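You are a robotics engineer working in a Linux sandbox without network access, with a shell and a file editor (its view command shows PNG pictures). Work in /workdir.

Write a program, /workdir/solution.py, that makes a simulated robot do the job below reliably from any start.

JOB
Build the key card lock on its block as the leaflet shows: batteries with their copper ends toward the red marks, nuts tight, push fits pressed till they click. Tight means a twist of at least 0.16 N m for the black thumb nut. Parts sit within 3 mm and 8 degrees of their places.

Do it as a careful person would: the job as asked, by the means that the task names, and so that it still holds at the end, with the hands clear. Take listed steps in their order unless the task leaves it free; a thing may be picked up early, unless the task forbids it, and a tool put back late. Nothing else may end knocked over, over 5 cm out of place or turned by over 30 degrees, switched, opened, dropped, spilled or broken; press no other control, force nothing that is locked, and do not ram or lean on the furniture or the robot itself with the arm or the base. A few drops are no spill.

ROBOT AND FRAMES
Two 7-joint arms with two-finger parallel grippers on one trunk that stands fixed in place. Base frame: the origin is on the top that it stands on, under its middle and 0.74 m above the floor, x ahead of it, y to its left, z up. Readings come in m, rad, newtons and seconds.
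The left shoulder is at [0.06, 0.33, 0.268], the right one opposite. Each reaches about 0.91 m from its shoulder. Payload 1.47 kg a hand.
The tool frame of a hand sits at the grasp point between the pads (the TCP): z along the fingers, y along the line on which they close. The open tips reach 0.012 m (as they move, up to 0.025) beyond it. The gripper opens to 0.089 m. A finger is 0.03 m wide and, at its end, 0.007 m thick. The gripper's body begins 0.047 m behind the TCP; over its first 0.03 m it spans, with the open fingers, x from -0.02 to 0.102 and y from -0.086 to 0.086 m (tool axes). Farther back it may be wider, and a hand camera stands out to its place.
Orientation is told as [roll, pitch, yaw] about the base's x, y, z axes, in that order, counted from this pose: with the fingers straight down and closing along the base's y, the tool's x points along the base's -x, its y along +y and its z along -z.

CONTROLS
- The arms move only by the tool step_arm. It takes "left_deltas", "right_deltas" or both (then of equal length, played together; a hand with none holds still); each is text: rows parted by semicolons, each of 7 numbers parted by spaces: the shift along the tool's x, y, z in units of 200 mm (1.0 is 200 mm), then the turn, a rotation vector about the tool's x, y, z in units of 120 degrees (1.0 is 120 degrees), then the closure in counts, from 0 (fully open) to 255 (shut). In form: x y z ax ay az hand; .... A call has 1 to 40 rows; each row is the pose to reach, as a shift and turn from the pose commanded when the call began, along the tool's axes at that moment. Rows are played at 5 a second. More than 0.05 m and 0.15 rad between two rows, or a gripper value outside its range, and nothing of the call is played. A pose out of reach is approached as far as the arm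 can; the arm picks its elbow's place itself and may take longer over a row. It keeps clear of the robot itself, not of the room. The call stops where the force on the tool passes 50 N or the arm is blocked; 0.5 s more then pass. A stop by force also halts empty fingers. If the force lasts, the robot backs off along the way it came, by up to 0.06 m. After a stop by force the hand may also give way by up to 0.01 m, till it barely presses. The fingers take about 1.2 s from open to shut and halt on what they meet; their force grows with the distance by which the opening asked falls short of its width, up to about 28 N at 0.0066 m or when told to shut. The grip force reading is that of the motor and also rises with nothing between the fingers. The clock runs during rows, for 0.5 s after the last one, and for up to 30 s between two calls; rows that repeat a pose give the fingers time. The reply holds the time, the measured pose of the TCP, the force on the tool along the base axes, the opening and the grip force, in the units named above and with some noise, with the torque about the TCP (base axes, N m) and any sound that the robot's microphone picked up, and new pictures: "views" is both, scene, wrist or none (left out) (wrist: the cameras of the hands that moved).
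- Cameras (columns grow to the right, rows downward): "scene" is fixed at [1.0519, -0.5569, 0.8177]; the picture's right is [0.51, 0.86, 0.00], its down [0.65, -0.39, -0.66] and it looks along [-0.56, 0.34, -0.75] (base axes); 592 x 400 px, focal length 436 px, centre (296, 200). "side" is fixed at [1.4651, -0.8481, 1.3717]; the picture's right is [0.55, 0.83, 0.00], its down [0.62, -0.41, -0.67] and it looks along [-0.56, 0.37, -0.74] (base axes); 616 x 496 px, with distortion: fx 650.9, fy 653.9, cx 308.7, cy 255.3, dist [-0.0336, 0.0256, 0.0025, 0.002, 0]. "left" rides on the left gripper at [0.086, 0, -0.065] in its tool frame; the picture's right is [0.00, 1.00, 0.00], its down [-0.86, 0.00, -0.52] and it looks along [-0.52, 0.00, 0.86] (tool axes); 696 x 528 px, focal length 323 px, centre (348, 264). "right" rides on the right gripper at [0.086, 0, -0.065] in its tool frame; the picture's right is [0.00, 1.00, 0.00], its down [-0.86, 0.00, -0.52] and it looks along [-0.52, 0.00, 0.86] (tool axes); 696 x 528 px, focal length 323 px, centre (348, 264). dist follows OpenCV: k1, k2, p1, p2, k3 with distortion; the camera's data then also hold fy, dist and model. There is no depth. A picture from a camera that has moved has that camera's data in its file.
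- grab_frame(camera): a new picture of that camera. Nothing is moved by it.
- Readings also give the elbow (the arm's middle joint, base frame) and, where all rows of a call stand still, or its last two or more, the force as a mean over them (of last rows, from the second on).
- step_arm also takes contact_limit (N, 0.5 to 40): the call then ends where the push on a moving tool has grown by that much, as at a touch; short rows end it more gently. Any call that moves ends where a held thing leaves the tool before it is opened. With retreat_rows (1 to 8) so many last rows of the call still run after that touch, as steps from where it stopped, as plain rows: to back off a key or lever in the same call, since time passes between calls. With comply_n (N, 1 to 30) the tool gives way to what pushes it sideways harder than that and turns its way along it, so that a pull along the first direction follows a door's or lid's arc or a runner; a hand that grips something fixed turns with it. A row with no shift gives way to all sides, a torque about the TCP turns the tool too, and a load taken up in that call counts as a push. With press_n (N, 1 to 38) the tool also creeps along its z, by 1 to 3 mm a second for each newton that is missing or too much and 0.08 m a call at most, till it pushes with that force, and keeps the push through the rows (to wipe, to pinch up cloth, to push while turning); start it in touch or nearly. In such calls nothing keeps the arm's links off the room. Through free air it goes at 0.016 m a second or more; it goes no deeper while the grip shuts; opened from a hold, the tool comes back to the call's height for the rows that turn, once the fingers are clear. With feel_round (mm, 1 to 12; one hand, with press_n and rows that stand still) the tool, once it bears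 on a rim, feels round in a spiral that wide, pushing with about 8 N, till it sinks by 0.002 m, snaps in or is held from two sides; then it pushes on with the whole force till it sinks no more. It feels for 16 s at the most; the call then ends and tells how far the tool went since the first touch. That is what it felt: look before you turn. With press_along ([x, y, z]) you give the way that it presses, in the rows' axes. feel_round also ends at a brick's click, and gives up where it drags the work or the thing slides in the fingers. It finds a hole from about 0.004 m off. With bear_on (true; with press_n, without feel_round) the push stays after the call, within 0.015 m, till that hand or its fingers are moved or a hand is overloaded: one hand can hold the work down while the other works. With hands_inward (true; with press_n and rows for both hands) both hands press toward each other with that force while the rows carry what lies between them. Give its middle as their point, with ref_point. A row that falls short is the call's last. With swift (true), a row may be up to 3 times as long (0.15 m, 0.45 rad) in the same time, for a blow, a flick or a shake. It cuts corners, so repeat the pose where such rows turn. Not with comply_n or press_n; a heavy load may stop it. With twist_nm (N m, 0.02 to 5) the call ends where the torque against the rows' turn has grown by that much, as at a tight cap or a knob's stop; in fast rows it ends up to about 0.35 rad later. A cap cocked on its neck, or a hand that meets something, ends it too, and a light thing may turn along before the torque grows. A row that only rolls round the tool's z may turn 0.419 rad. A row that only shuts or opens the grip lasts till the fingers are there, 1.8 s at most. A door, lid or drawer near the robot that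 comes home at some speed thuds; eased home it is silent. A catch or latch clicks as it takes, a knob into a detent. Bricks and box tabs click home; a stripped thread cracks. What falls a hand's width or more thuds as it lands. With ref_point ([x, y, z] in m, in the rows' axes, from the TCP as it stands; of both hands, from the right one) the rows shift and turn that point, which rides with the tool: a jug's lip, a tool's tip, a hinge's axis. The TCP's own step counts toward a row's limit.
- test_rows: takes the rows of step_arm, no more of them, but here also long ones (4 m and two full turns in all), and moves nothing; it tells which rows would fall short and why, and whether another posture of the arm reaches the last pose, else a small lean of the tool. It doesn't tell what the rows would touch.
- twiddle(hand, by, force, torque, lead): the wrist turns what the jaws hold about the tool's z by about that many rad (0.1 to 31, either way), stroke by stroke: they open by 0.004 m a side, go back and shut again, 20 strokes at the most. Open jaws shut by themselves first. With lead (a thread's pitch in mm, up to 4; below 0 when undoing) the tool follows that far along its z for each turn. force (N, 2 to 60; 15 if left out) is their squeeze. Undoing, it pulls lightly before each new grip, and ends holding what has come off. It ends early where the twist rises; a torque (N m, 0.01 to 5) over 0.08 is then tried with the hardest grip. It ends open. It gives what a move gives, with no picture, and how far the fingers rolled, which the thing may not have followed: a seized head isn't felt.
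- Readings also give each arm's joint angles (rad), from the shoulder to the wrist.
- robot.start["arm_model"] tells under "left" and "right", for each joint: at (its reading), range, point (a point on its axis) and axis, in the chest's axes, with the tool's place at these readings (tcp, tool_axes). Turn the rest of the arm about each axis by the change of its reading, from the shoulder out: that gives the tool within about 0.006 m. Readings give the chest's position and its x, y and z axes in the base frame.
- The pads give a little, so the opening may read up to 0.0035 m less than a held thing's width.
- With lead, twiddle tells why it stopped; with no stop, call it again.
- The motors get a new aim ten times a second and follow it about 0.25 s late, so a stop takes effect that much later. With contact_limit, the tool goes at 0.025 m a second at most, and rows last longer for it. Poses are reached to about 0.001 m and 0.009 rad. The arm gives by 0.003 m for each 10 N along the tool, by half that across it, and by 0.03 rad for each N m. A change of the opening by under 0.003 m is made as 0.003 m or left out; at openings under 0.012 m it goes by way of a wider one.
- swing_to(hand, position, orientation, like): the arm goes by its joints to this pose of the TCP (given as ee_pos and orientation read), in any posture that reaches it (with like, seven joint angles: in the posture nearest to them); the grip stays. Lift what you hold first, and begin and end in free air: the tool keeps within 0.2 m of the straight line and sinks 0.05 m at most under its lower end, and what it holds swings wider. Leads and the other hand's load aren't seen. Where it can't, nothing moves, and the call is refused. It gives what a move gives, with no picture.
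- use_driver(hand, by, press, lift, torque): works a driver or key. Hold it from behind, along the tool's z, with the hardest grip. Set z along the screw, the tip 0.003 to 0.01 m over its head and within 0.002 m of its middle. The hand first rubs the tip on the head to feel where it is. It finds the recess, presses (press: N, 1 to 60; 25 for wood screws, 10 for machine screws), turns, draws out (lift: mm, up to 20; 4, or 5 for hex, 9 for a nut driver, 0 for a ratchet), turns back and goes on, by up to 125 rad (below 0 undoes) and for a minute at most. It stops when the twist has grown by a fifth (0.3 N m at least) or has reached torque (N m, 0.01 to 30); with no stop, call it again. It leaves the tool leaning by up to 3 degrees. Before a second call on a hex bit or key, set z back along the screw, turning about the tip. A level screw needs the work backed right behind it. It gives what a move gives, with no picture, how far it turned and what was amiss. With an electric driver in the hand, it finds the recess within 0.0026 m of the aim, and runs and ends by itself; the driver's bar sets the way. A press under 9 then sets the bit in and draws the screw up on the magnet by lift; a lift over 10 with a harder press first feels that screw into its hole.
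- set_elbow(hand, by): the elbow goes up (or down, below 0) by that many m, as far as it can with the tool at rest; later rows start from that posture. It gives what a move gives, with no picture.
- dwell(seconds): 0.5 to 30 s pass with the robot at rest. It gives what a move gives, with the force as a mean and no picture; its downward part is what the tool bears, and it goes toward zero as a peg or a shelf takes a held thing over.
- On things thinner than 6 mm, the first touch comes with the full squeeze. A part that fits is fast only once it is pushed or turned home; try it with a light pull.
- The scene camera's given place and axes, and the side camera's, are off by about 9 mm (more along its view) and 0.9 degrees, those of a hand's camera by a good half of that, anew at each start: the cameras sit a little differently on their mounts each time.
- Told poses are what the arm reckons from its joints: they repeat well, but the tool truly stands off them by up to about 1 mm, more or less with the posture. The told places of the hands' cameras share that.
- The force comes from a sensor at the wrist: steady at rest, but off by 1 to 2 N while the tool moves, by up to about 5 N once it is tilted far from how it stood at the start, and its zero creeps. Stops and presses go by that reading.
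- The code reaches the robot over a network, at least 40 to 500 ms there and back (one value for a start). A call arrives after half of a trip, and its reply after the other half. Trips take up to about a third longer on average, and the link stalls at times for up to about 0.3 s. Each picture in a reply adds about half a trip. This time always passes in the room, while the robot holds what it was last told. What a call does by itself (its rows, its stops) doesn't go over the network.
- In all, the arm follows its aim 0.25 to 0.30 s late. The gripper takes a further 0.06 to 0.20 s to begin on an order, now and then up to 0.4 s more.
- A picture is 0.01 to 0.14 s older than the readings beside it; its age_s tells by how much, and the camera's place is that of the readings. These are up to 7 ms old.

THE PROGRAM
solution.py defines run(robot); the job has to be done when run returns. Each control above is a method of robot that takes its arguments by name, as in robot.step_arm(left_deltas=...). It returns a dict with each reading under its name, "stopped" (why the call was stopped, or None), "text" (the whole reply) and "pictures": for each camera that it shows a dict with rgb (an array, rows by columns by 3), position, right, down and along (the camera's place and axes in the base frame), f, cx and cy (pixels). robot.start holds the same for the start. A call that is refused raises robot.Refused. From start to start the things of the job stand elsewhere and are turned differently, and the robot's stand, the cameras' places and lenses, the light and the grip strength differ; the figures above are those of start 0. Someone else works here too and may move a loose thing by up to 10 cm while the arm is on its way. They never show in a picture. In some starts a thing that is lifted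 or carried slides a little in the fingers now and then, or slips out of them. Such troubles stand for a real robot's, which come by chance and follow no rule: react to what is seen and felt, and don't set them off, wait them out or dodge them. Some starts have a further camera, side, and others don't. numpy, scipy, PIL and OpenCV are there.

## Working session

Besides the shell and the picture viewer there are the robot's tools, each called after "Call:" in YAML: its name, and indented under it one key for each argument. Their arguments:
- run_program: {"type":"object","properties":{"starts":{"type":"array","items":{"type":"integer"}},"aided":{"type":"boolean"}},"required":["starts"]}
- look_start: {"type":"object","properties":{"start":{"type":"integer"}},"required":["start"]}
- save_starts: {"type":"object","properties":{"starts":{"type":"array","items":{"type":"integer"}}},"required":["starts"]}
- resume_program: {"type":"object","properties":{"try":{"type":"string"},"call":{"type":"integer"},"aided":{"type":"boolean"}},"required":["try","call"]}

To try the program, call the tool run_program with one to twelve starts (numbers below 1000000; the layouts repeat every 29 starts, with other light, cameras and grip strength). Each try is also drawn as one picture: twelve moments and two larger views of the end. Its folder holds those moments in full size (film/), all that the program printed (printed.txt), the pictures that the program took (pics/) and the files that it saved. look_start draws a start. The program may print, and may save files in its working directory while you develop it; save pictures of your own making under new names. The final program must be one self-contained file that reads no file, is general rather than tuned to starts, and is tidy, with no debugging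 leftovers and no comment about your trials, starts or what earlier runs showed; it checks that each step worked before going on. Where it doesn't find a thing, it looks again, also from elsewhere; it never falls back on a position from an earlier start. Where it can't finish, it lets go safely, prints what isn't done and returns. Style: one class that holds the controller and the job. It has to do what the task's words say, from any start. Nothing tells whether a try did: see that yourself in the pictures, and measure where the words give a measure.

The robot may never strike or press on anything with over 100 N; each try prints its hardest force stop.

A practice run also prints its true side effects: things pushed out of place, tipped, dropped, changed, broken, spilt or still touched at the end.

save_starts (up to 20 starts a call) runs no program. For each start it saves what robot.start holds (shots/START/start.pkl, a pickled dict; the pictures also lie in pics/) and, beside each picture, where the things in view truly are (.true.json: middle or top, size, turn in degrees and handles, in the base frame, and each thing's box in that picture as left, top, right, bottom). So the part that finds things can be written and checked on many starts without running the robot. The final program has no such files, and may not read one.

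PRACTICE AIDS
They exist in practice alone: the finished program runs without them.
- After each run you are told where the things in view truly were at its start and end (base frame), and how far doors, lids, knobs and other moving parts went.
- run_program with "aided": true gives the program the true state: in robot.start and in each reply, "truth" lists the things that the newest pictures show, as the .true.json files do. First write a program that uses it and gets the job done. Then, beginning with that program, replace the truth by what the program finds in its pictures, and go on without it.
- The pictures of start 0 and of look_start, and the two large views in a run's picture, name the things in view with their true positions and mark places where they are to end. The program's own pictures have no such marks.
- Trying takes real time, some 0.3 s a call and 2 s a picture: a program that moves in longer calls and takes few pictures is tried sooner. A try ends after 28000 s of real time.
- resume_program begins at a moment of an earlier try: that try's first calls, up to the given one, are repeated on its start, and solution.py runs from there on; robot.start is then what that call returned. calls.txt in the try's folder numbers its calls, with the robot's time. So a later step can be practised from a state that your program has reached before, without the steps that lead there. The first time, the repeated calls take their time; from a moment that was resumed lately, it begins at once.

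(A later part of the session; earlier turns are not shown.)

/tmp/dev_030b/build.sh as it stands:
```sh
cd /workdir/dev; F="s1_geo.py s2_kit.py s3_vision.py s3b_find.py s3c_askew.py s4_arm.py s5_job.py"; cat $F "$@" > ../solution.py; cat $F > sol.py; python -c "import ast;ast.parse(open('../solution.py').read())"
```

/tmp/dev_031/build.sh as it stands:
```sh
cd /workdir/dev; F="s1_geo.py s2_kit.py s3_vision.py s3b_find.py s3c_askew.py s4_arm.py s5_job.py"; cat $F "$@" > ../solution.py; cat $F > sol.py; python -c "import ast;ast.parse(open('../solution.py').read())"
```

```bash
cd /workdir && sed -n 1,420p dev/s5_job.py
```

```text
# ---------------------------------------------------------------- the job

HANDS = ('left', 'right')
PARKED = {'left': pose((0.2, 0.68, 0.38), pointing(-90 * DEG)), 'right': pose((0.2, -0.68, 0.38), pointing(90 * DEG))}
CRUISE = 0.068
SLACK = 0.018
MOST_LEAN = 61 * DEG
UPRIGHT = pose((0, 0, MAT_TOP))
ON_BLOCK = (0.005, 0.005, 0.0007, 0.002, 0.002, 0.03)


class LockBuilder:
    def __init__(self, robot):
        self.robot, self.reply, self.arms = robot, robot.start, {}
        for hand in HANDS:
            self.hand, self.arms[hand] = hand, make_arm(robot.start, hand)
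            vars(self.arm).update(aim=self.tool(), readings=1, opening=FULL_OPENING, correction=None, barred=[])
        self.block, self.parts, self.rests, self.last_seen, self.cramped = None, [], [], {}, set()
        self.held, self.clicked, self.troubles = None, False, (RuntimeError, ValueError, robot.Refused)

    def run(self):
        steps = [(name, seat) for name, kind in KINDS.items() for seat in kind.seats]
        try:
            self.clear_the_view()
            self.find_block()
            self.find_parts()
            while steps:
                self.measure_seated(self.complete(*steps[0]))
                steps.pop(0)
        except self.troubles as trouble:
            print(f'Giving up, since {trouble}. Not done:', ', '.join(name for name, _ in steps))
        try:
            for part in self.parts:
                if part.name == 'lever' and part.seat is not None:
                    self.straighten(part)
            self.let_go()
            self.park()
        except self.troubles as trouble:
            print(f'The hand is not parked, since {trouble}.')

    def complete(self, name, seat):
        """Does one step of the leaflet; after a mishap it frees the hand, looks afresh and starts the step over."""
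        for attempt in range(10):
            try:
                if attempt:
                    self.let_go()
                    self.measure_block(self.look_at(self.block[:3, 3]))
                    self.forget_moved(self.survey(attempt))
                for other in KINDS:
                    if self.missing(other) and (attempt or other == name):
                        self.find_again(other, attempt)
                return self.mount(name, seat)
            except self.troubles as trouble:
                print(f'Looking again, since {trouble}.')
        raise RuntimeError(f'the {name} would not go on')

    # ------------------------------------------------------------ moving

    @property
    def arm(self):
        return self.arms[self.hand]

    def reading(self, name):
        return np.array(self.reply[f'{self.hand}_{name}'])

    def tool(self):
        turn = Rotation.from_euler('xyz', self.reading('orientation')).as_matrix() @ DOWN
        return pose(self.reading('ee_pos'), turn)

    def note(self, reply, aim=None):
        """Takes in a reply, and keeps track of the commanded pose, from which the rows of the next call count."""
        self.reply, arm = reply, self.arm
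        self.clicked |= 'snap' in reply['text']
        if aim is None or gap(aim, self.tool())[0] > 1.5 * MM or gap(aim, self.tool())[1] > 0.012:
            arm.aim, arm.readings = self.tool(), int(aim is not None)
        else:
            arm.readings = min(arm.readings + 1, 4)
            arm.aim = between(aim, self.tool(), 1 / arm.readings)
        if self.held:
            self.held.frame = self.tool() @ self.held.in_hand
            empty = self.reading('gripper_width') < 0.5 * self.held.grip.width
            if empty or 'left the tool' in (reply['stopped'] or ''):
                part, self.held = self.held, None
                self.lose(part, 'slipped out')

    def play(self, poses, **options):
        """Runs the tool through the poses, one for each row, and tells whether nothing stopped it."""
        counts = round(255 * (1 - self.arm.opening / FULL_OPENING))
        for first in range(0, len(poses), 40):
            steps = [inv(self.arm.aim) @ frame for frame in poses[first:first + 40]]
            rows = [' '.join(f'{value:.6f}' for value in (*step[:3, 3] / 0.2, *rotvec(step) / (120 * DEG)))
                    for step in steps]
            text = '; '.join(f'{row} {counts}' for row in rows)
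            reply = self.robot.step_arm(**{self.hand + '_deltas': text}, **options)
            self.note(reply, None if reply['stopped'] or 'press_n' in options else self.arm.aim @ steps[-1])
            if reply['stopped'] or 'out of reach' in reply['text']:
                return False
        return True

    def move(self, target, step=0.03, **options):
        return self.play(line(self.arm.aim, target, step) + [target], **options)

    def set_opening(self, opening):
        self.arm.opening = float(np.clip(opening, 0, FULL_OPENING))
        self.play([self.arm.aim] * 3)
        return float(self.reading('gripper_width'))

    def press(self, force, stroke=()):
        """Pushes straight down with this force, and then either goes through a stroke or gives way to the sides."""
        down, options = (-self.arm.aim[2, :3]).round(4).tolist(), {} if stroke else {'comply_n': 1.5}
        return self.play([self.arm.aim] * 7 + list(stroke), press_n=force, press_along=down, **options)

    def ease(self):
        """Takes the push off after a press, without sliding over what was pressed."""
        if not self.swing(raised(self.tool(), 0.3 * MM), self.reading('joint angles')):
            self.press(1)

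    def swing(self, target, joints=None):
        """Goes to a pose by the joints' shortest way, as a rule with the elbow up, and tells whether that worked."""
        angles = Rotation.from_matrix(target[:3, :3] @ DOWN).as_euler('xyz')
        like = posture(self.arm, target) if joints is None else joints
        try:
            self.note(self.robot.swing_to(hand=self.hand, position=target[:3, 3].tolist(), orientation=angles.tolist(),
                                          like=like.tolist()))
        except self.robot.Refused:
            return False
        return not self.reply['stopped']

    def cross(self, stop):
        """Swings to a stop, in short stages if the robot finds no way there in one."""
        stages = np.linspace(self.reading('joint angles'), posture(self.arm, stop), 6)[1:]
        return self.swing(stop) or not self.reply['stopped'] and all(
            self.swing(forward(self.arm, joints)[0], joints) for joints in stages)

    def load(self):
        """What rides on the tool."""
        held = [(self.held.shape, self.held.in_hand)] if self.held else []
        return [(gripper_shape(round(self.arm.opening / MM)), np.eye(4))] + held

    def route(self, target, height):
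        """Stops on the way to above the target at which nothing of the load is under this height.

        A swing arches upward, so a held part, which should not fall far if it slips, gets more stops."""
        points = outline(self.load())

        def lifted(frame):
            return within_reach(self.arm, raised(frame, max(0.0, height - apply(frame, points)[:, 2].min())))

        start, end = lifted(self.arm.aim), lifted(target)
        count = 1 + int(gap(start, end)[0] / 0.25) * bool(self.held)
        middle = np.linspace(self.posture_now(start), posture(self.arm, end), count + 1)[1:-1]
        return [start] + [lifted(forward(self.arm, joints)[0]) for joints in middle] + [end]

    def posture_now(self, tool):
        """The joint angles that a short move from here to this pose would leave."""
        joints = posture(self.arm, tool)
        joints[6] += 2 * np.pi * np.round((self.reading('joint angles')[6] - joints[6]) / (2 * np.pi))
        return joints

    def room_on(self, stops):
        """The least room that the arm and its load have as they swing from stop to stop."""
        scene, load = self.obstacles(self.held), self.load()
        postures = [self.posture_now(stops[0])] + [posture(self.arm, stop) for stop in stops[1:]]
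        way = [joints for a, b in zip(postures, postures[1:])
               for joints in np.linspace(a, b, int(np.abs(b - a).max() / 0.07) + 2)]
        return min(min(clearance(scene, riding(load, forward(self.arm, joints)[0])),
                       self.elbow_room(self.arm, joints) + 0.02) for joints in way)

    def travel(self, target):
        """Goes up, swings across just high enough to clear everything, and comes down to the target."""
        lowest = min(outline(riding(self.load(), frame))[:, 2].min() for frame in (self.arm.aim, target))
        best = -np.inf, None
        for height in np.unique(np.maximum(lowest, CRUISE + np.r_[0:0.07:0.014, 0.08:0.25:0.04])):
            stops = self.route(target, height)
            room = self.room_on(stops)
            best = (room, stops) if room > best[0] + MM else best
            if room > 0.009:
                break
        first, *stops = best[1]
        arrived = self.move(first) and all(map(self.cross, stops)) and self.move(target)
        if not arrived or gap(self.tool(), target)[0] > 0.005 or gap(self.tool(), target)[1] > 0.03:
            self.arm.barred.append(target)
            raise RuntimeError('the arm did not arrive')

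    def use(self, hand):
        """Changes over to this hand, with the other one out of the way."""
        if hand != self.hand:
            self.park()
            self.hand = hand
        if self.block is not None and self.arm.correction is None:
            self.calibrate_camera()

    def park(self):
        self.travel(PARKED[self.hand])

    def clear_the_view(self):
        for self.hand in HANDS:
            self.move(raised(self.arm.aim, max(0.0, PARKED[self.hand][2, 3] - self.arm.aim[2, 3])))
            self.swing(PARKED[self.hand])

    # ------------------------------------------------------------ planning

    def things(self, *but):
        """What lies on the table, as far as it is known, without these parts."""
        parts = [(part.shape, part.frame) for part in self.parts if not any(part is other for other in but)]
        return [] if self.block is None else [(BLOCK, self.block)] + parts + self.rests

    def leaflet(self):
        """The room that is left to the leaflet; it begins behind any part that has rolled toward the leaflet."""
        if self.block is None:
            return []
        beyond = [(part.frame - self.block)[:3, 3] @ self.block[:3, 1] - 0.07 for part in self.parts]
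        return [(LEAFLET, self.block @ pose((0, max([0.0, *beyond]), 0)))]

    def obstacles(self, *but):
        columns = [(COLUMN, pose(arm.points[0] * (1, 1, 0))) for arm in self.arms.values()]
        return self.things(*but) + columns + self.leaflet()

    def elbow_room(self, arm, joints):
        """How far an arm's links stay from the leaflet, the table and the room round the other arm's shoulder."""
        links = link_points(arm, joints)
        across = np.linalg.norm((links - arm.points[0] * (1, -1, 1))[:, :2], axis=1).min()
        return min(distances(self.leaflet(), links).min() - 0.05, links[:, 2].min() - 0.1, across - 0.25)

    def gripper_room(self, scene, tool, opening):
        """How far the gripper stays from a scene; below zero also if it dips into the ground."""
        gripper = [(gripper_shape(round(opening / MM)), tool)]
        points = outline(gripper)
        behind = np.maximum(0, -(points - tool[:3, 3]) @ tool[:3, 2])
        return clearance(scene, gripper) if (heights(self.block, points) > 0.1 * behind).all() else -1.0

    def effort(self, hand, tool, opening, scene, rise=0.06):
        """How awkward it is for a hand to come down to this pose; infinite if it can't."""
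        arm = self.arms[hand]
        joints = posture(arm, tool)
        cost = strain(arm, joints)
        if cost < np.inf:
            cost = max(cost, strain(arm, posture(arm, raised(tool, rise))))
        if cost == np.inf or self.elbow_room(arm, joints) < 0:
            return np.inf
        cost += 3 * sum(gap(tool, barred)[0] < 0.1 and gap(tool, barred)[1] < 0.2 for barred in arm.barred)
        room = self.gripper_room(scene, tool, opening)
        return np.inf if room < 0.2 * MM else cost + max(0.0, 1 - room / 0.003)

    def change_cost(self, hand):
        return (hand != self.hand) * (1.0 + (self.arms[hand].correction is None))

    def plan(self, part, places, halt=False):
        """The easiest way to take a part to one of these places, on its seat or for a halt on the mat, or None."""
        options, start, kind = [], part.frame, part.kind
        floor, sprung = (MAT_TOP + 0.002, 0) if halt else (MAT_TOP + kind.seats[0][2, 3] + kind.floor, kind.sprung)
        for grip, extra in [(grip, 0) for grip in kind.grips] + [(grip, 4) for grip in kind.spare * halt]:
            for axes in grasp_axes(grip):
                for place in places if slant(start[:3, :3] @ axes[:, 2]) < MOST_LEAN else []:
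                    turns = [frame[:3, :3] @ axes for frame in (start, place)]
                    leans = np.array([slant(turn[:, 2]) for turn in turns])
                    if leans[1] < (MOST_LEAN if halt else kind.lean):
                        sight = sum(max(0.0, slant(turn @ (-0.6, 0, 0.8)) - 0.8) for turn in turns)
                        cost = grip.cost + extra + leans @ (0.4 + leans) + 2 * sight + 0.3 * gap(start, place)[1]
                        options.append((cost, grip, axes, place))
        best, scene = SimpleNamespace(cost=np.inf), self.obstacles(part)
        ground = MAT_TOP * (ground_gap(part.shape, start) > -MAT_TOP / 2)
        for tried, (cost, grip, axes, place) in enumerate(sorted(options, key=lambda option: option[0])):
            if cost >= best.cost or (tried > 500 and best.cost < np.inf):
                break
            hands = None
            for lowest in ground + np.array([2.5, 3.3, 4.2, 7, 11, 17, 25]) * MM:
                grasp, quality = best_hold(part.shape, grip, axes, [(start, lowest), (place, floor)])
                if quality < 0.25:
                    break
                tools = start @ grasp, raised(place, sprung) @ grasp
                able = [hand for hand, arm in self.arms.items() if best.cost - cost - self.change_cost(hand)
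                        > sum(strain(arm, posture(arm, tool)) for tool in tools)]
                if not able or all(self.gripper_room(scene, tool, grip.width + spare) > 0.7 * MM
                                   for tool, spare in zip(tools, (0, part.kind.slack))):
                    hands = able
                    break
            if not hands:
                continue
            slack = SLACK if self.gripper_room(scene, tools[0], grip.width + SLACK) > 0.7 * MM else SLACK / 3
            for hand in hands:
                total = cost + 3 * (1 - quality) + self.change_cost(hand) + (slack < SLACK)
                for tool, spare in zip(tools, (slack, part.kind.slack)):
                    total += self.effort(hand, tool, grip.width + spare, scene) if total < best.cost else 0
                if total < best.cost:
                    best = SimpleNamespace(cost=total, hand=hand, grip=grip, grasp=grasp, place=place, slack=slack)
        return best if best.cost < np.inf else None

    def plan_seat(self, part, seat):
        centre = part.shape.centre
        return self.plan(part, [self.block @ seat @ pose(centre, turn) @ pose(-centre) for turn in part.kind.alike])

    def halts(self, part, anyhow):
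        """Plans to set a part down at a free and handy spot of the mat in a better way to lie, or else anyhow."""
        size, start = part.shape.radius, part.frame
        spots = apply(self.block, grid(*MAT, 0.015))
        room = np.minimum(distances(self.obstacles(part), spots, size + 0.07), margin(self.block, spots))
        reach = np.min([np.linalg.norm((spots - arm.points[0])[:, :2], axis=1) for arm in self.arms.values()], axis=0)
        spot = spots[np.argmax(room - 0.3 * np.maximum(0.07, np.abs(reach - 0.45)))]
        near_side = np.sign(apply(inv(self.block), self.arm.points[0])[0] - 0.1)
        for rest in better_lies(part.name, start, near_side) + [lie(part.name, start[2, :3])] * anyhow:
            places = [flat(*spot[:2], 0, yaw * DEG) @ rest for yaw in range(0, 360, 45)]
            while plan := self.plan(part, places, halt=True):
                yield plan
                places = [place for place in places if place is not plan.place]

    def plan_halt(self, part, seat):
        """A way to set a part down, if possible so that it can be taken on from there, or None."""
        start, plans = part.frame, []
        for plan in islice(self.halts(part, True), 6):
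            plans.append(plan)
            part.frame = on_mat(part.shape, settled(part.name, plan.place))
            onward = self.plan_seat(part, seat) or next(self.halts(part, False), None)
            part.frame = start
            if onward:
                return plan
        return next(iter(plans), None)

    # ------------------------------------------------------------ seeing

    def look(self):
        picture = self.robot.grab_frame(camera=self.hand)['pictures'][self.hand]
        hides = [(gripper_shape(round(float(self.reading('gripper_width')) / MM)), self.tool())]
        return make_view(picture, np.eye(4) if self.arm.correction is None else self.arm.correction, hides)

    def look_at(self, point, distance=0.3, floor=0.12, tilt=(0, 0, 0)):
        """A view of this point from above, or tilted so, by the hand that gets there most easily, if one does."""
        options = []
        for yaw in np.arange(0, 360, 30) * DEG:
            for lean in np.array([-15, 0, 20, 35]) * DEG:
                turn = pointing(yaw, lean)
                ray = turn @ CAMERA[:3, :3] @ (0, -0.196, 0.981)
                tool = pose(point - distance * ray - turn @ CAMERA[:3, 3], turn)
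                tool = raised(tool, max(0.0, floor - tool[2, 3]))
                for hand in HANDS:
                    cost = self.effort(hand, tool, FULL_OPENING, self.obstacles(), 0) + self.change_cost(hand)
                    cost += 3 * slant(ray @ rot(tilt)) ** 2 + 0.1 * gap(self.arms[hand].aim, tool)[1]
                    options.append((cost, hand, tool))
        cost, hand, tool = min(options, key=lambda option: option[0])
        if cost == np.inf:
            return []
        self.use(hand)
        self.arm.opening = FULL_OPENING
        self.travel(tool)
        return [self.look()]

    def block_guesses(self):
        """Places to look for the block: where the fixed cameras seem to show it, and then all over the table."""
        for camera in ('scene', 'side'):
            if camera in self.robot.start['pictures']:
                view = make_view(self.robot.grab_frame(camera=camera)['pictures'][camera])
                read_colours([view], [], None)
                for match in search([view], BLOCK, UPRIGHT, (np.eye(4), (0.1, 0.95), (-0.8, 0.8)), [], 4)[:1]:
                    yield match.frame[:3, 3]
        yield from grid((0.4, 0.65), (-0.45, 0.45), 0.25)

    def find_block(self):
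        for point in self.block_guesses():
            self.use(min(HANDS, key=lambda hand: np.linalg.norm(point - self.arms[hand].points[0])))
            views = self.look_at(point, 0.39, 0.33)
            read_colours(views, [], None)
            for match in search(views, BLOCK, UPRIGHT, around(point, 0.2), [], 4):
                if match.share > 0.45 and match.score > 0.85:
                    try:
                        self.block = match.frame
                        return self.calibrate_camera()
                    except RuntimeError:
                        self.park()
                        self.block = None
        raise RuntimeError('the block is nowhere to be seen')

    def calibrate_camera(self):
        """Looks at the block from four sides and from both ends to learn how the camera really sits on the hand."""
        self.arm.opening, views = FULL_OPENING, []
        others, out = self.things()[1:], self.block[:3, 3] - self.arm.points[0]
        height = max(0.115, outline(self.things())[:, 2].max() + 0.022)
        for end, yaw in zip((1, -1, 1, -1), np.arctan2(out[1], out[0]) + np.array([45, 135, 225, 315]) * DEG):
            tools = [pose(apply(self.block, (end * x, 0, height - MAT_TOP)), pointing(yaw))
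                     for x in np.arange(0.12, -0.17, -0.04)]
            tools = [tool for tool in tools if self.effort(self.hand, tool, FULL_OPENING, self.obstacles(), 0) < 1]
            if tools:
                self.travel(tools[0])
                views.append(self.look())
        block = self.block
        for span, windows in ((0.015, (6, 4, 2.5, 1.5, 1)), (0.002, (2.5, 1.5, 1))):
            fits = [fit([view], BLOCK, seek(view, BLOCK, block, others, span, 3 * span), others, FREE, windows=windows)
                    for view in views]
            matched = [found.matched[0] for found in fits if found.share > 0.35]
            if len(matched) < 3:
                raise RuntimeError(f'the {self.hand} camera could not be calibrated')
            correction, block = calibrate(matched, block)
            for view in views:
                view.camera = view.told @ correction
        if np.mean([found.share for found in fits]) < 0.45:
            raise RuntimeError(f'the {self.hand} camera does not show the block as it should')
        self.arm.correction = correction
        self.set_block(block)

    def survey(self, attempt=0):
        """Views of the whole mat, from other places at each attempt."""
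        across = (-0.1, -0.04, -0.16)[attempt % 3]
        points = [apply(self.block, (x, across, 0)) for x in np.linspace(-0.3, 0.3, 5 + attempt % 2)]
        if np.linalg.norm(points[0] - self.arm.aim[:3, 3]) > np.linalg.norm(points[-1] - self.arm.aim[:3, 3]):
            points.reverse()
        return [view for point in points for view in self.look_at(point)]

    def loose(self, name):
        return [part for part in self.parts if part.seat is None and part.name == name]

    def missing(self, name):
        return len(KINDS[name].seats) - sum(part.name == name for part in self.parts)

    def rests_missing(self, name):
        return name in RESTS and sum(rest is RESTS[name] for rest, _ in self.rests) < len(KINDS[name].seats)

    def add_part(self, name, frame):
        self.parts.append(SimpleNamespace(name=name, shape=SHAPES[name], kind=KINDS[name], frame=frame, seat=None))
        if self.rests_missing(name) and tilt_of(frame) < 0.05:
            self.rests.append((RESTS[name], frame))
```

```bash
cd /workdir && sed -n 420,822p dev/s5_job.py; cat dev/s6_run.py
```

```text
    def forget(self, part):
        self.parts = [other for other in self.parts if other is not part]
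        self.last_seen[part.name] = part.frame

    def lose(self, part, how):
        """Breaks off the work on a part whose place is no longer known."""
        self.forget(part)
        raise RuntimeError(f'the {part.name} {how}')

    def forget_moved(self, views):
        for part in [part for part in self.parts if part.seat is None and views]:
            others = self.things(part)
            read_colours(views, without_rests(others, part.name), self.block)
            near = best_views(views, outline([(part.shape, part.frame)]))
            if judge(near, part.shape, part.frame, others, 0.002, 0).score < 0.75:
                self.forget(part)

    def find_parts(self):
        """Searches the mat for the parts as they lie ready."""
        views = self.survey()
        for name in EASIEST_SEEN_FIRST:
            shape = SHAPES[name]
            read_colours(views, self.things(), self.block)
            for match in search(views, ON_RESTS.get(name, shape), UPRIGHT, (self.block, *MAT), self.things(),
                                2 + 3 * self.missing(name), KINDS[name].yaws):
                taken = any(apart(shape, match.frame, part.frame) < shape.radius for part in self.loose(name))
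                if self.missing(name) and match.score > 0.55 and not taken:
                    self.add_part(name, match.frame)

    def possible(self, name, found):
        """Those of the matches of a lost part that don't lie inside something else, the best first."""
        shape, scene, hollow = SHAPES[name], without_rests(self.things(), name), 0.03 * (name == 'cover')
        twins = [thing for thing in scene if thing[0] is shape]
        found = [match for match in found if clearance(scene, [(shape, match.frame)]) > -0.004 - hollow
                 and heights(self.block, apply(match.frame, shape.outline)).min() > -0.004
                 and distances(twins, apply(match.frame, [shape.centre]))[0] > 0.004]
        return sorted(found, key=lambda match: -merit(name, match))

    def matches(self, name, views, areas):
        """Where the views may show a lost part: lying on one of the areas at its level, or askew over the first."""
        others, poses, found = self.things(), LIES[name] + [UPRIGHT] * bool(tilt_of(LIES[name][0]) > 0.05), []
        for area, level in areas:
            read_colours(views, [] if level > 0 else without_rests(others, name), self.block)
            for frame in poses[:1] if level > 0 else poses:
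                found += search(views, SHAPES[name], raised(frame, level), area, others, 3, yaws_alike(name, frame))
        read_colours(views, [], self.block)
        for view in views:
            read_strangeness(view, others, self.block)
        seeds = [match.frame for match in self.possible(name, found)[:3]]
        for frame in seeds + rough_poses(views, name, areas[0][0], 8):
            found += refined(views, name, frame, others)
        for match in found if name == 'nut' else []:
            match.score -= 0.4 * wrong_way_round(views, match.frame)
        return self.possible(name, found)

    def part_guesses(self, name, attempt):
        """Poses near which to look for a lost part: where it was last, and then where a survey seems to show it."""
        if name in self.last_seen:
            yield self.last_seen[name]
        tops = [((frame, *zip(shape.low[:2], shape.high[:2])), level) for shape, frame in self.things()
                if shape is BLOCK or shape is SHAPES['cover']
                for level in ((0.042, 0.052) if shape is BLOCK else [frame[2, 3] + shape.high[2] - MAT_TOP])]
        table, tried = [((self.block, *(MAT + 0.11 * np.array(BOTH))), -MAT_TOP)] * (attempt > 1), []
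        for match in self.matches(name, self.survey(attempt), [((self.block, *MAT), 0), *tops, *table]):
            if len(tried) < 4 and all(apart(SHAPES[name], match.frame, frame) > 0.05 for frame in tried):
                tried.append(match.frame)
                yield match.frame

    def inspect(self, name, guess):
        """Looks round a pose from three sides, and gives the best matches of a lost part there."""
        point = apply(guess, SHAPES[name].centre) * (1, 1, 0) + (0, 0, MAT_TOP)
        levels = np.array([0.034, 0.041, 0.048, 0.056, 0.064, 0.074])
        levels = levels[distances(self.things(), point + np.outer(levels, (0, 0, 1))) < 0.02]
        views = [view for angle in (0, 2.1, 4.2) for view in self.look_at(
            point + (0, 0, 0.05 * bool(len(levels))), 0.21, 0.135, 0.5 * np.array([np.cos(angle), np.sin(angle), 0]))]
        low = [(around(point, 0.11), level) for level in [0] + [-MAT_TOP] * bool(margin(self.block, point) < 0.06)]
        return self.matches(name, views, low + [(around(point, 0.035), level) for level in levels])[:3]

    def find_again(self, name, attempt):
        """Looks for a lost part; the longer that takes, the poorer a match will do."""
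        found = []
        for count, guess in enumerate(self.part_guesses(name, attempt)):
            found = self.possible(name, found + self.inspect(name, guess))
            if found and merit(name, found[0]) > 1.05 - 0.05 * count - 0.02 * attempt:
                return self.add_part(name, found[0].frame)

    def set_block(self, frame):
        """Takes on a new measure of the block. If it has slid, so has the board with all that lies on it."""
        before, after = (flat(*block[:2, 3], 0, yaw_of(block)) for block in (self.block, frame))
        slide = after @ inv(before) if gap(before, after) @ np.array([1, 0.3]) > 0.004 else np.eye(4)
        for part in self.parts:
            if part is not self.held:
                part.frame = (slide if part.seat is None else frame @ inv(self.block)) @ part.frame
        self.block, self.rests = frame, [(rest, slide @ place) for rest, place in self.rests]

    def measure_block(self, views):
        """Measures the block afresh, and tells whether it shows. It has slid only if it shows much better elsewhere."""
        level = flat(*self.block[:2, 3], MAT_TOP, yaw_of(self.block))
        seated = [part for part in self.parts if part.seat is not None]
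        loose, load = self.things(*seated)[1:], [(part.shape, inv(level) @ part.frame) for part in seated]
        best = fit(views, BLOCK, level, loose + riding(load, level), ON_BLOCK)
        guides = [(BLOCK, np.eye(4))] + [thing for thing in load if thing[0].radius > 0.05]
        for spans, (shape, place), view in product(([0.012], [0.1, 0.012]), guides, views) if best.share < 0.6 else []:
            start = level
            for span in spans:
                others = loose + riding([(BLOCK, np.eye(4)), *load], start)
                start = seek(view, shape, start @ place, others, span, 3 * span) @ inv(place)
            found = fit(views, BLOCK, start, loose + riding(load, start), ON_BLOCK, windows=(6, 4, 2.5, 1.5, 1))
            best = found if found.share > max(0.6, best.share + 0.1) else best
        if best.share > 0.5:
            self.set_block(best.frame)
        return best.share > 0.3

    def confirm(self, part, between_fingers):
        """Takes a close look at a loose part, which may have been moved, and gives its pose.

        Between the fingers, only some of the part shows. A pose has to show the better, the farther off it is."""
        view, others, shape, frame = self.look(), self.things(part), part.shape, part.frame
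        low = ground_gap(shape, frame) < 0.02
        read_colours([view], without_rests(others, part.name) if low else [], self.block)
        best = max((judge([view], shape, frame, others, span, 26 * span) for span in (0.001, 0.004)),
                   key=lambda match: match.score - 12 * apart(shape, match.frame, frame))
        area = around(apply(frame, shape.centre), np.clip(1.5 * shape.radius, 0.02, 0.11))
        alike = np.inf if between_fingers or part.name == 'nut' else yaws_alike(part.name, frame)
        for match in search([view], shape, frame, area, others, 3, alike)[:int(low)]:
            best = match if match.score > best.score + 0.1 and match.share > best.share + 0.03 else best
        if best.score < (0.36 if between_fingers else 0.6) or apart(shape, best.frame, frame) > 0.008:
            self.lose(part, 'is not where it was')
        return best.frame

    def measure_held(self, view):
        """Measures how far the held part has slid along the fingers and tipped between them."""
        part, tool, others = self.held, self.tool(), self.things(self.held)
        edges = visible_edges(view, part.shape, part.frame, others, most=250)
        if len(edges.points) > 12:
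            slides = np.arange(-3, 8, 0.5)[:, None] * MM * tool[:3, 2]
            start = pose(slides[edge_scores(edges, part.frame, slides, 1)[0].argmax()]) @ part.frame
            sigmas = (0.3 * MM, 0, 2 * MM, 0, 0.01, 0.01 * (part.name == 'cover'))
            found = fit([view], part.shape, start, others, sigmas, tool @ pose(apply(part.in_hand, part.grip.centre)),
                        (2.5, 1.5, 1))
            slide = (apply(found.frame, part.grip.centre) - apply(part.frame, part.grip.centre)) @ tool[:3, 2]
            if found.share > 0.4:
                part.frame = pose(-slide * tool[:3, 2] * (abs(slide) < 1.1 * MM)) @ found.frame
                part.in_hand = inv(tool) @ part.frame

    def measure_seated(self, part):
        self.arm.opening = 0.06
        self.play([raised(self.arm.aim, 0.015)] * 4)
        view = self.look()
        self.measure_block([view])
        found = fit([view], part.shape, part.frame, self.things(part), (0.002, 0.002, 0, 0, 0, 0.05))
        if found.share > 0.5:
            part.frame = found.frame

    # ------------------------------------------------------------ handling

    def approach(self, part, plan):
        """The way of the open fingers down to a part, from a height at which they clear whatever lies on the mat."""
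        tool = part.frame @ plan.grasp
        near = pose(0.028 * way_up(tool)) @ tool
        return raised(near, max(0.002, CRUISE - 0.014 - outline(riding(self.load(), near))[:, 2].min())), near, tool

    def reach_round(self, part, plan):
        """Lowers the open fingers round a part, and tells whether they got there without touching anything."""
        above, near, tool = self.approach(part, plan)
        return self.move(above) and self.play(line(above, near) + line(near, tool) + [tool], contact_limit=6)

    def hover(self, part, plan):
        self.use(plan.hand)
        self.arm.opening = plan.grip.width + plan.slack
        self.travel(self.approach(part, plan)[0])

    def take(self, part, plan):
        if not self.reach_round(part, plan):
            self.cramped.add(part.name)
            self.lose(part, 'has something in the way of the fingers')
        if apart(part.shape, self.confirm(part, True), part.frame) > 0.003:
            self.lose(part, 'has been moved')
        if abs(self.set_opening(plan.grip.width - 0.012) - plan.grip.width) > 2.5 * MM:
            self.lose(part, 'was missed by the fingers')
        part.grip, part.in_hand = plan.grip, squeezed(plan.grip, inv(self.tool()) @ part.frame)
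        part.home, self.held = self.tool() @ part.in_hand, part
        self.move(raised(self.arm.aim, 0.022), 0.008)

    def release(self, slack=SLACK / 2):
        self.held = None
        self.set_opening(float(self.reading('gripper_width')) + slack)
        self.move(pose(0.025 * way_up(self.arm.aim)) @ self.arm.aim, 0.01)

    def let_go(self):
        """Frees the hand; what it still holds is set down gently at its home, which is where it was taken."""
        part = self.held
        if part:
            tool = part.home @ inv(part.in_hand)
            self.travel(raised(tool, 0.03))
            self.move(raised(tool, -0.002), 0.004, contact_limit=3)
            part.frame = part.home
        self.release(SLACK / 3)

    def touch(self, tool, beyond=0.002):
        """Comes down to this pose with the closed fingertips till they touch, and tells how high above it that is."""
        self.arm.opening, above = 0.0, raised(tool, 0.018)
        if gap(self.arm.aim, above) @ np.array([5, 1]) < 0.45:
            self.play(line(self.arm.aim, above, 0.008) + [above] * 4)
        else:
            self.travel(above)
        self.move(raised(tool, -beyond), 0.003, contact_limit=3)
        return self.tool()[2, 3] - tool[2, 3]

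    def drag(self, part):
        """Slides a hemmed-in part toward free room if it can, with the slanted fingertips on the part's rear edge."""
        scene, middle, options = self.obstacles(part), apply(part.frame, part.shape.centre), []
        top = outline([(part.shape, part.frame)])[:, 2].max()

        def room(shift):
            return min(clearance(scene, [(part.shape, pose(shift) @ part.frame)]), margin(self.block, middle + shift))

        for yaw, length in product(yaw_of(part.frame) + np.arange(0, 360, 30) * DEG, (0.012, 0.024)):
            way = np.array([np.cos(yaw), np.sin(yaw), 0])
            rooms = [room(way * length * share) for share in (0, 0.3, 0.6, 1)]
            ray = way @ part.frame[:3, :3]
            behind = 1.003 - min(1, cast(part.shape, part.shape.centre - ray, ray[None])[0][0])
            point = (middle - way * behind) * (1, 1, 0) + (0, 0, top)
            for side in BOTH if min(rooms) >= min(0, rooms[0]) and rooms[-1] > rooms[0] + 0.003 else []:
                tool = tips_on(point - 0.003 * way - (0, 0, MM), yaw + np.pi * (side > 0), side * 30 * DEG)
                ends = raised(tool, 0.003), pose(way * length) @ tool
                cost = max(self.effort(self.hand, end, 0, scene) for end in ends)
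                options.append((cost - 300 * rooms[-1], tool, pose(way * length)))
        cost, tool, shift = min(options, key=lambda option: option[0], default=(np.inf, None, None))
        if cost < np.inf:
            self.touch(tool, 0.008)
            self.press(8, line(self.arm.aim, shift @ self.arm.aim, 0.002))
            self.move(raised(self.arm.aim, 0.02), 0.005)
            part.frame = shift @ part.frame
            self.lose(part, 'had to be slid clear')

    def make_room(self, part):
        """Slides a part clear of its neighbours, or else one of them away from it."""
        self.cramped.discard(part.name)
        for other in sorted(self.parts, key=lambda other: other is not part):
            if other.seat is None and clearance([(part.shape, part.frame)], [(other.shape, other.frame)]) < 0.015:
                self.drag(other)

    def choose(self, name, seat):
        """The nearest loose part of a kind that can be taken straight to this seat, and the plan for that.

        If there is none, or if the nearest one lies in the way of the others, that one, without a plan."""
        place = raised(self.block @ seat, KINDS[name].sprung)
        parts = sorted(self.loose(name), key=lambda part: apart(part.shape, part.frame, place))
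        if not parts:
            raise RuntimeError(f'the {name} is not to be seen')
        for part in parts:
            plan = self.plan_seat(part, seat)
            if plan or clearance([(part.shape, part.frame)], [(part.shape, place)]) < 0:
                return part, plan
        return parts[0], None

    def fetch(self, name, seat):
        """Picks up a part of a kind with a grip that suits this seat, unless it is a battery that has fallen into it.

        If no grip suits both places, the part is first set down elsewhere or slid clear of its neighbours."""
        for _ in range(3):
            part, direct = self.choose(name, seat)
            part.goal = inv(self.block) @ direct.place if direct else seat
            if not direct and name == 'battery' and unlike(name, part.frame, raised(self.block @ seat, 0.005)) < 0.3:
                return part
            plan = direct or self.plan_halt(part, seat)
            if plan is None or name in self.cramped:
                self.make_room(part)
            if plan is None:
                self.lose(part, 'cannot be gripped where it seems to lie')
            self.hover(part, plan)
            planned, part.frame = part.frame, self.confirm(part, False)
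            if gap(part.frame, planned)[1] < 0.2:
                self.take(part, plan)
                if not direct:
                    part.home = plan.place
                    self.let_go()
                    self.lose(part, 'had to be set down for a better grip')
                return part
        raise RuntimeError(f'the {name} does not lie still')

    def seat_now(self, part):
        """Where a part belongs: the spindle goes where the follower lies, and the lever where the spindle stands."""
        seat = self.block @ part.goal
        for under in self.parts:
            if (under.name, part.name) in (('follower', 'spindle'), ('spindle', 'lever')) and under.seat is not None:
                return under.frame @ inv(self.block @ under.seat) @ seat
        return seat

    def height(self, part):
        return (apply(part.frame, part.shape.centre) - apply(self.seat_now(part), part.shape.centre))[2]

    def over(self, part, height, aside=(0, 0), turn=0.0):
        """The tool's pose that puts the held part this high over its seat."""
        seat = self.seat_now(part)
        offset = pose(seat[:3, 3] + self.block[:3, :3] @ (*aside, height), (0, 0, turn)) @ pose(-seat[:3, 3])
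        return offset @ seat @ inv(part.in_hand)

    def line_up(self, part):
        """Holds a part just over its seat and measures both. The cover would hide the block, so it stays aside."""
        self.travel(self.over(part, part.kind.entry + 0.012, (0, -0.11 if part.name == 'cover' else 0)))
        view = self.look()
        self.measure_held(view)
        if not self.measure_block([view]):
            raise RuntimeError('the block is not where it was')
        self.move(self.over(part, part.kind.entry + 0.012))
        self.move(self.over(part, part.kind.entry + 0.004))

    def insert(self, part):
        """Lowers a part till it touches. While it catches on its seat, it is tried along a spiral round the spot where
        it got deepest. A push fit that is held over its button is pressed home in the same grip."""
        kind = part.kind
        pushed = kind.button is not None and not kind.sprung and np.hypot(*(kind.button - part.grip.centre)[:2]) < 0.015
        middle, count, presses, lowest = np.zeros(2), 0, 0, np.inf
        for attempt in range(60):
            radius = 0.4 * MM * np.sqrt(count)
            aside = middle + radius * np.array([np.cos(count * GOLDEN_ANGLE), np.sin(count * GOLDEN_ANGLE)])
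            turn = (count % 3 - 1) * 0.4 * radius / part.shape.radius
            if attempt:
                self.play([raised(self.arm.aim, 0.002), *[self.over(part, self.height(part) + 0.002, aside, turn)] * 2])
            if attempt % 6 == 5:
                self.measure_held(self.look())
            step = 0.004 if self.height(part) > 0.03 else 0.002
            self.move(self.over(part, -0.003, aside, turn), step, contact_limit=3)
            height = self.height(part)
            if height < kind.entered + min(0.1 * count, 1.5) * MM:
                if not pushed or self.push_home() or self.height(part) < 0.002:
                    return
                presses += 1
            if height < lowest - 0.8 * MM:
                middle, count = aside, 0
            count, lowest = count + 1, min(lowest, height)
            if count > 40 or presses > 3:
                break
        raise RuntimeError(f'the {part.name} keeps catching on its seat')

    def push_home(self):
        """Presses harder and harder till it clicks, eases off again, and tells whether it clicked."""
        for force in (12, 21, 30, 38):
            if not self.clicked:
                self.press(force)
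        self.ease()
        return self.clicked

    def poke(self, part):
        """Presses a push fit with the closed fingertips, unless they feel that it lies too high."""
        button = apply(part.frame, part.shape.centre) + self.block[:3, :3] @ (part.kind.button - part.shape.centre)
        scene, options = self.obstacles(part), []
        for yaw, lean in product(range(0, 360, 180 if part.name == 'battery' else 90), (0, 10, 20, 30)):
            tool = tips_on(button, yaw_of(self.block) + yaw * DEG, lean * DEG)
            options.append((self.effort(self.hand, raised(tool, 0.001), 0, scene) + 3 * lean * DEG, tool))
        cost, tool = min(options, key=lambda option: option[0])
        if cost < np.inf:
            if self.touch(tool) < 0.0075:
                self.push_home()
            self.move(raised(self.arm.aim, 0.025))

    def screw_down(self, part):
        """Runs a nut down its thread, centring the fingers on it now and then, and tells whether it came tight."""
        self.press(4)
        start, rolled, stalls, blanks = self.tool()[:3, 3], 0.0, 0, 0
        for _ in range(12):
            self.note(self.robot.twiddle(hand=self.hand, by=11, force=20, torque=0.25, lead=PITCH / MM))
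            rolled += float(self.reply['text'].partition('fingers rolled:')[2].partition('\n')[0] or 0)
            stalled, blank = (words in (self.reply['stopped'] or '') for words in ('torque asked for', 'on nothing'))
            stalls, blanks = stalls + stalled, blanks + blank
            if blanks > 1 or (stalled and (rolled > 0.8 * THREAD or stalls > 2)):
                return stalled
            self.set_opening(part.grip.width + 0.01)
            sunk = PITCH * min(rolled, THREAD) / (2 * np.pi)
            self.move(pose(start - (0, 0, sunk), pointing(yaw_of(self.tool()) + np.pi)), 0.003)
        return False

    def straighten(self, lever):
        """Sets the lever, which hangs on its loose spindle, square and upright, with the play behind it taken up."""
        lever.frame = self.block @ lever.seat @ DROOP
        plan = self.plan(lever, [lever.frame])
        if plan:
            self.hover(lever, plan)
            self.measure_block([self.look()])
            if self.reach_round(lever, plan):
                self.set_opening(plan.grip.width - 0.006)
                upright = self.block @ lever.seat @ pose((0, 1.5 * MM, 0)) @ plan.grasp
                self.play(line(self.arm.aim, upright, 0.001, 0.01) + [upright] * 2)
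            self.release()

    def mount(self, name, seat):
        part, fast, self.clicked = self.fetch(name, seat), False, False
        if self.held:
            self.line_up(part)
            self.insert(part)
            self.held = None
            fast = self.screw_down(part) if name == 'nut' else part.kind.button is None
            self.release(part.kind.slack)
        part.frame = self.seat_now(part)
        if part.kind.button is not None and not self.clicked:
            self.poke(part)
        if not (fast or self.clicked):
            self.lose(part, 'did not come fast')
        part.seat = part.goal
        return part


def run(robot):
    LockBuilder(robot).run()
```

```bash
cd /workdir && cat dev/s4_arm.py; cat dev/t_mover.py; cat /tmp/d1.py
```

```text
# ---------------------------------------------------------------- the arms

STRETCHED = 0.40


def make_arm(start, hand):
    model, chest = start['arm_model'][hand], pose(start['chest position'], np.array(start['chest axes']).T)
    axes = np.array(model['axis']) @ chest[:3, :3].T
    tool = pose(model['tcp'], Rotation.from_matrix(np.array(model['tool_axes']).T).as_matrix())
    return SimpleNamespace(at=np.array(model['at']), limits=np.array(model['range']), tool=chest @ tool,
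                           points=apply(chest, model['point']), axes=axes / np.linalg.norm(axes, axis=1)[:, None])


def forward(arm, joints):
    """The tool's pose, and the point and axis of each joint."""
    turn, shift, points, axes = np.eye(3), np.zeros(3), [], []
    for point, axis, change in zip(arm.points, arm.axes, joints - arm.at):
        points.append(turn @ point + shift)
        axes.append(turn @ axis)
        turn = turn @ rot(axis * change)
        shift = points[-1] - turn @ point
    return pose(shift, turn) @ arm.tool, np.array(points), np.array(axes)


def posture(arm, tool):
    """Joint angles for this pose of the tool with the elbow straight up, or None if it is out of reach."""
    out = tool[:3, 3] - 0.247 * tool[:3, 2] - arm.points[0]
    if np.linalg.norm(out) > 0.79:
        return None
    joints = np.array([np.arctan2(out[1], out[0]) * arm.axes[0, 2], 0.3, 0, 1.7, 0, 1.1, 0])
    here, _, axes = forward(arm, joints)
    joints[6] = np.arctan2(np.cross(here[:3, 0], tool[:3, 0]) @ axes[6], here[:3, 0] @ tool[:3, 0])
    for _ in range(25):
        here, points, axes = forward(arm, joints)
        error = np.r_[tool[:3, 3] - here[:3, 3], 0.3 * rotvec(tool @ inv(here))]
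        if np.linalg.norm(error) < 0.1 * MM:
            joints[6] = wrap(joints[6])
            return joints
        slopes = np.vstack([np.cross(axes, here[:3, 3] - points).T, 0.3 * axes.T]) * (1, 1, 0, 1, 1, 1, 1)
        step = slopes.T @ np.linalg.solve(slopes @ slopes.T + 1e-5 * np.eye(6), error)
        joints = joints + step * min(1.0, 0.5 / np.abs(step).max())
        joints[3] = max(joints[3], STRETCHED + 0.05)
    return None


def within_reach(arm, tool):
    """This pose, drawn toward the shoulder as far as it has to be."""
    for share in np.arange(0, 0.5, 0.015):
        nearer = pose(share * (arm.points[0] - tool[:3, 3]) * (1, 1, 0)) @ tool
        if posture(arm, nearer) is not None:
            return nearer
    raise RuntimeError('a place is out of reach')


def strain(arm, joints):
    """How awkward a posture is: 0 if it is easy, infinite if a joint is at its end.

    The last joint is never quite at its end, since the arm can swing its elbow aside to help it."""
    if joints is None:
        return np.inf
    room = np.minimum(joints - arm.limits[:, 0], arm.limits[:, 1] - joints)
    if room[:6].min() < 0.12:
        return np.inf
    stretch, straight_wrist = max(0.0, 0.45 / (joints[3] - STRETCHED) - 0.7), max(0.0, 0.3 - abs(joints[5]))
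    return stretch + straight_wrist + max(0.0, 0.6 - room.min()) + 8 * max(0.0, 0.15 - room[6])


def link_points(arm, joints):
    """Points along the middle of the arm's links beyond the shoulder; the links are about 0.05 thick round them."""
    tool, points, _ = forward(arm, joints)
    chain = [*points[[1, 3, 5, 6]], apply(tool, (0, 0, -0.16))]
    return np.vstack([np.linspace(a, b, 10) for a, b in zip(chain, chain[1:])])[5:]


def pointing(yaw, lean=0.0):
    """The tool's axes when it points down and then leans toward its camera."""
    return rot((0, 0, yaw)) @ DOWN @ rot((0, lean, 0))


def tips_on(point, yaw, lean):
    """The tool's pose in which the closed fingertips, or their lower edge if they lean, rest on a point."""
    return pose(point, pointing(yaw, lean)) @ pose((0.015 * np.sign(lean), 0, -tip_reach(0)))


def line(start, end, step=0.035, turn=0.12):
    distance, angle = gap(start, end)
    count = max(1, int(np.ceil(max(distance / step, angle / turn))))
    return [between(start, end, k / count) for k in range(1, count + 1)]


def way_up(tool):
    """The most upward direction in which the fingers can leave a thing that lies between them.

    If one finger is under the thing, they have to draw back instead, and twice as far."""
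    up = np.array([0, 0, 1]) - tool[2, 1] * tool[:3, 1]
    return up / np.linalg.norm(up) if up[2] > 0.1 else -2 * tool[:3, 2]


def grasp_axes(grip):
    """The ways in which the tool may be turned in a grip, in the part's frame."""
    if grip.spin is None:
        across, closings = np.roll(grip.closing, 1), [grip.closing, -grip.closing]
    else:
        across, closings = grip.spin, [rot(grip.spin * angle) @ grip.closing for angle in np.arange(0, 360, 15) * DEG]
    return [np.array([across, closing, np.cross(across, closing)]).T @ rot((0, angle, 0))
            for closing in closings for angle in np.arange(0, 360, 7.5) * DEG]


def best_hold(shape, grip, axes, floors):
    """The tool's pose on a part that gives the pads the best hold, and how good that hold is.

    The fingers keep clear of what juts out beside the gripped faces, and above the floors. Each floor is the part's
    pose and the height that the fingertips have to keep there."""
    aside, depth = np.arange(-12, 13)[:, None] * MM, np.arange(0, 30, 0.25) * MM
    juts = (shape.outline - grip.centre) @ axes
    juts = juts[np.abs(np.abs(juts[:, 1]) - grip.width / 2 - 0.012) < 0.011]
    deepest = np.where(np.abs(juts[:, 0] - aside) < 0.0158, juts[:, 2], 1).min(1, initial=1, keepdims=True)
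    tips, free = grip.centre + aside[..., None] * axes[:, 0] + depth[:, None] * axes[:, 2], depth < deepest - 1.5 * MM
    for frame, height in floors:
        dip = np.abs(frame[2, :3] @ axes[:, :2]) @ (0.015, grip.width / 2 + 0.012)
        free &= apply(frame, tips)[..., 2] - dip >= height
    if not free.any():
        return None, 0.0
    tips = tips[free]
    (aside, _, depth), patch = ((tips - grip.centre) @ axes).T, grip.patch @ axes
    inside = np.minimum(0.015 - np.abs(patch[:, :1] - aside), depth - patch[:, 2:])
    quality = np.clip(inside / 0.003, 0, 1).mean(0)
    best = np.argmax(quality - 8 * np.abs(aside) - 2 * np.abs(depth - 0.009))
    return pose(tips[best] - axes[:, 2] * tip_reach(grip.width), axes), quality[best]


def squeezed(grip, in_hand):
    """A part's pose in the hand once the fingers have centred it and turned it flat against the pads."""
    if grip.spin is None:
        closing = in_hand[:3, :3] @ grip.closing
        turn = np.cross(closing, (0, np.sign(closing[1]), 0))
    else:
        axis = in_hand[:3, :3] @ grip.spin
        turn = np.cross(axis, axis * (1, 0, 1))
    centre = apply(in_hand, grip.centre)
    return pose(centre * (1, 0, 1), turn) @ pose(-centre) @ in_hand


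# t_mover.py names count [seed]: planner on parts as the mover leaves them
exec(open('/workdir/dev/cp.py').read())
def moved(name,n,seed):
    rng=np.random.default_rng([seed,n,len(name)]); d=offline(n)
    for nm,kind in KINDS.items():
        if nm==name: break
        for seat in kind.seats:
            p=d.loose(nm)[0]; p.frame=d.block@seat; p.seat=seat
    part=d.loose(name)[rng.integers(len(d.loose(name)))]
    while True:
        a,r=rng.uniform(0,6.28),rng.uniform(0.03,0.1); s=rng.choice(BOTH)
        f=pose((r*np.cos(a),r*np.sin(a),0))@part.frame
        if clearance(d.obstacles(part),[(part.shape,f)])<0.004 or margin(d.block,apply(f,part.shape.outline)).min()<0: continue
        if name=='lever': f=on_mat(part.shape,settled(name,f@pose((0.012*s,0,0),(0,s*np.pi/2,0))@pose((-0.012*s,0,0))))
        if name=='reader': f=on_mat(part.shape,settled(name,f))
        if clearance(d.obstacles(part),[(part.shape,f)])>0: break
    part.frame=f; return d,part
if __name__=='__main__':
  for name in A[0].split(','):
    bad=0
    for k in range(int(A[1])):
        n=[x for x in range(29) if x!=15][k%28]; d,part=moved(name,n,k//28+int(A[2]) if len(A)>2 else k//28); f=part.frame
        near=np.linalg.norm((apply(f,part.shape.outline)-d.arm.points[0])[:,:2],axis=1).min()
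        out=chain(d,part); bad+=out[-1][0]!='D'
        if out[-1][0]!='D' or len(out)>2: say(name,n,'near %.3f'%near,'up',f[2,:3].round(1),(apply(inv(d.block)@f,part.shape.centre)[:2]/MM).round(),' > '.join(out))
    say('==',name,'bad',bad,'of',A[1])
exec(open('/workdir/dev/t_mover.py').read().replace("if __name__=='__main__':","if 0:"))
for name,n in (('cover',6),('cover',25),('follower',2)):
    self,part=moved(name,n,0)
    scene, middle = self.obstacles(part), apply(part.frame, part.shape.centre)
    top = outline([(part.shape, part.frame)])[:, 2].max()
    say(name,n,[(shape_name(s),round(clearance([(s,f)],[(part.shape,part.frame)])/MM)) for s,f in scene if clearance([(s,f)],[(part.shape,part.frame)])<0.04])
    def room(shift):
        return min(clearance(scene, [(part.shape, pose(shift) @ part.frame)]), margin(self.block, middle + shift))
    for yaw, length in product(yaw_of(part.frame) + np.arange(0, 360, 30) * DEG, (0.012, 0.024)):
        way = np.array([np.cos(yaw), np.sin(yaw), 0])
        rooms = [room(way * length * share) for share in (0, 0.3, 0.6, 1)]
        ray = way @ part.frame[:3, :3]
        behind = 1.003 - min(1, cast(part.shape, part.shape.centre - ray, ray[None])[0][0])
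        point = (middle - way * behind) * (1, 1, 0) + (0, 0, top)
        for side in BOTH if min(rooms) >= min(0, rooms[0]) and rooms[-1] > rooms[0] + 0.003 and length>0.02 else []:
            tool = tips_on(point - 0.003 * way - (0, 0, MM), yaw + np.pi * (side > 0), side * 30 * DEG)
            ends = raised(tool, 0.003), pose(way * length) @ tool
            g=[(gripper_shape(0),ends[0])]
            say('  ',round(wrap(yaw-yaw_of(self.block))/DEG),side,(np.array(rooms)/MM).round(),[round(self.effort(self.hand, end, 0, scene),1) for end in ends],'strain %.1f'%strain(self.arm,posture(self.arm,ends[0])),[(shape_name(s),round(clearance([(s,f)],g)/MM,1)) for s,f in scene if clearance([(s,f)],g)<0.002])
```

```bash
cd /workdir && cat dev/cp.py && cat dev/build.sh && timeout 500 python3 /tmp/d1.py
```

```text
import sys
A=sys.argv[1:]; sys.argv=['x','lever']
exec(open('/workdir/dev/t_lying.py').read().replace("if __name__=='__main__':","if 0:").replace('A=sys.argv[1:]','_A=A; A=["lever"]')); A=_A
def from_cp(run,n,name):
    d=Dev(SimpleNamespace(start={},Refused=Exception),f'/workdir/runs/{run}_start{n}/cp_{name}.pkl'); return d
def from_view(run,n,cp,call):
    d=from_cp(run,n,cp); f=open(f'/workdir/runs/{run}_start{n}/views.pkl','rb')
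    while (r:=pickle.load(f))['call']<call: pass
    return d,r
say=lambda *a: (sys.stdout.write(' '.join(map(str,a))+'\n'),sys.stdout.flush())
cd /workdir/dev; F="s1_geo.py s2_kit.py s3_vision.py s3b_find.py s3c_askew.py s4_arm.py s5_job.py"; [ $# = 0 ] && set s6_run.py; cat $F "$@" > ../solution.py; cat $F > sol.py; python -c "import ast;ast.parse(open('../solution.py').read())"
cover 6 [('block', 7), ('holder', 36), ('reader', 37), ('motor', 39), ('rest_spindle', 33)]
   -150 -1 [ 7. 11. 14. 19.] [inf, inf] strain 0.0 [('block', np.float64(-2.1)), ('spindle', np.float64(-2.3))]
   -150 1 [ 7. 11. 14. 19.] [inf, inf] strain 0.4 [('block', np.float64(-2.1)), ('spindle', np.float64(-2.3))]
   -120 -1 [ 7. 13. 19. 28.] [inf, np.float64(0.6)] strain 0.0 [('block', np.float64(-1.7))]
   -120 1 [ 7. 13. 19. 28.] [inf, np.float64(0.1)] strain 0.1 [('block', np.float64(-1.7))]
   -90 -1 [ 7. 14. 21. 31.] [inf, 0.0] strain 0.0 [('block', np.float64(-0.9)), ('spindle', np.float64(1.6))]
   -90 1 [ 7. 14. 21. 31.] [inf, 0.0] strain 0.0 [('block', np.float64(-0.9)), ('spindle', np.float64(1.6))]
   -60 -1 [ 7. 13. 19. 21.] [inf, 0.0] strain 0.0 [('block', np.float64(-1.7))]
   -60 1 [ 7. 13. 19. 21.] [inf, 0.0] strain 0.0 [('block', np.float64(-1.7))]
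   -30 -1 [ 7. 11. 14. 12.] [inf, np.float64(0.6)] strain 0.0 [('block', np.float64(-2.1))]
   -30 1 [ 7. 11. 14. 12.] [inf, 0.0] strain 0.0 [('block', np.float64(-2.1))]
cover 25 [('block', 10), ('holder', 39), ('reader', 40), ('rest_spindle', 19)]
   -150 -1 [10. 14. 17. 22.] [inf, inf] strain inf [('block', np.float64(1.0)), ('spindle', np.float64(-3.0))]
   -150 1 [10. 14. 17. 22.] [inf, inf] strain inf [('block', np.float64(1.0)), ('spindle', np.float64(-3.0))]
   -120 -1 [10. 16. 23. 31.] [inf, 0.0] strain 0.0 [('block', np.float64(0.0)), ('spindle', np.float64(1.8))]
   -120 1 [10. 16. 23. 31.] [inf, np.float64(0.1)] strain 0.1 [('block', np.float64(0.0))]
   -90 -1 [10. 17. 19. 19.] [inf, 0.0] strain 0.0 [('spindle', np.float64(-2.3))]
   -90 1 [10. 17. 19. 19.] [inf, 0.0] strain 0.0 [('spindle', np.float64(-1.3))]
follower 2 [('block', 6), ('cover', 13)]
   -20 -1 [ 6.  9. 12. 15.] [inf, inf] strain 0.0 [('block', np.float64(-5.8)), ('reader', np.float64(-2.2)), ('motor', np.float64(-7.9))]
   -20 1 [ 6.  9. 12. 15.] [inf, inf] strain 0.0 [('block', np.float64(-4.1))]
   -50 -1 [ 6. 12. 14. 10.] [inf, inf] strain 0.0 [('block', np.float64(-4.4))]
   -50 1 [ 6. 12. 14. 10.] [inf, 0.0] strain 0.0 [('block', np.float64(-4.4))]
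```

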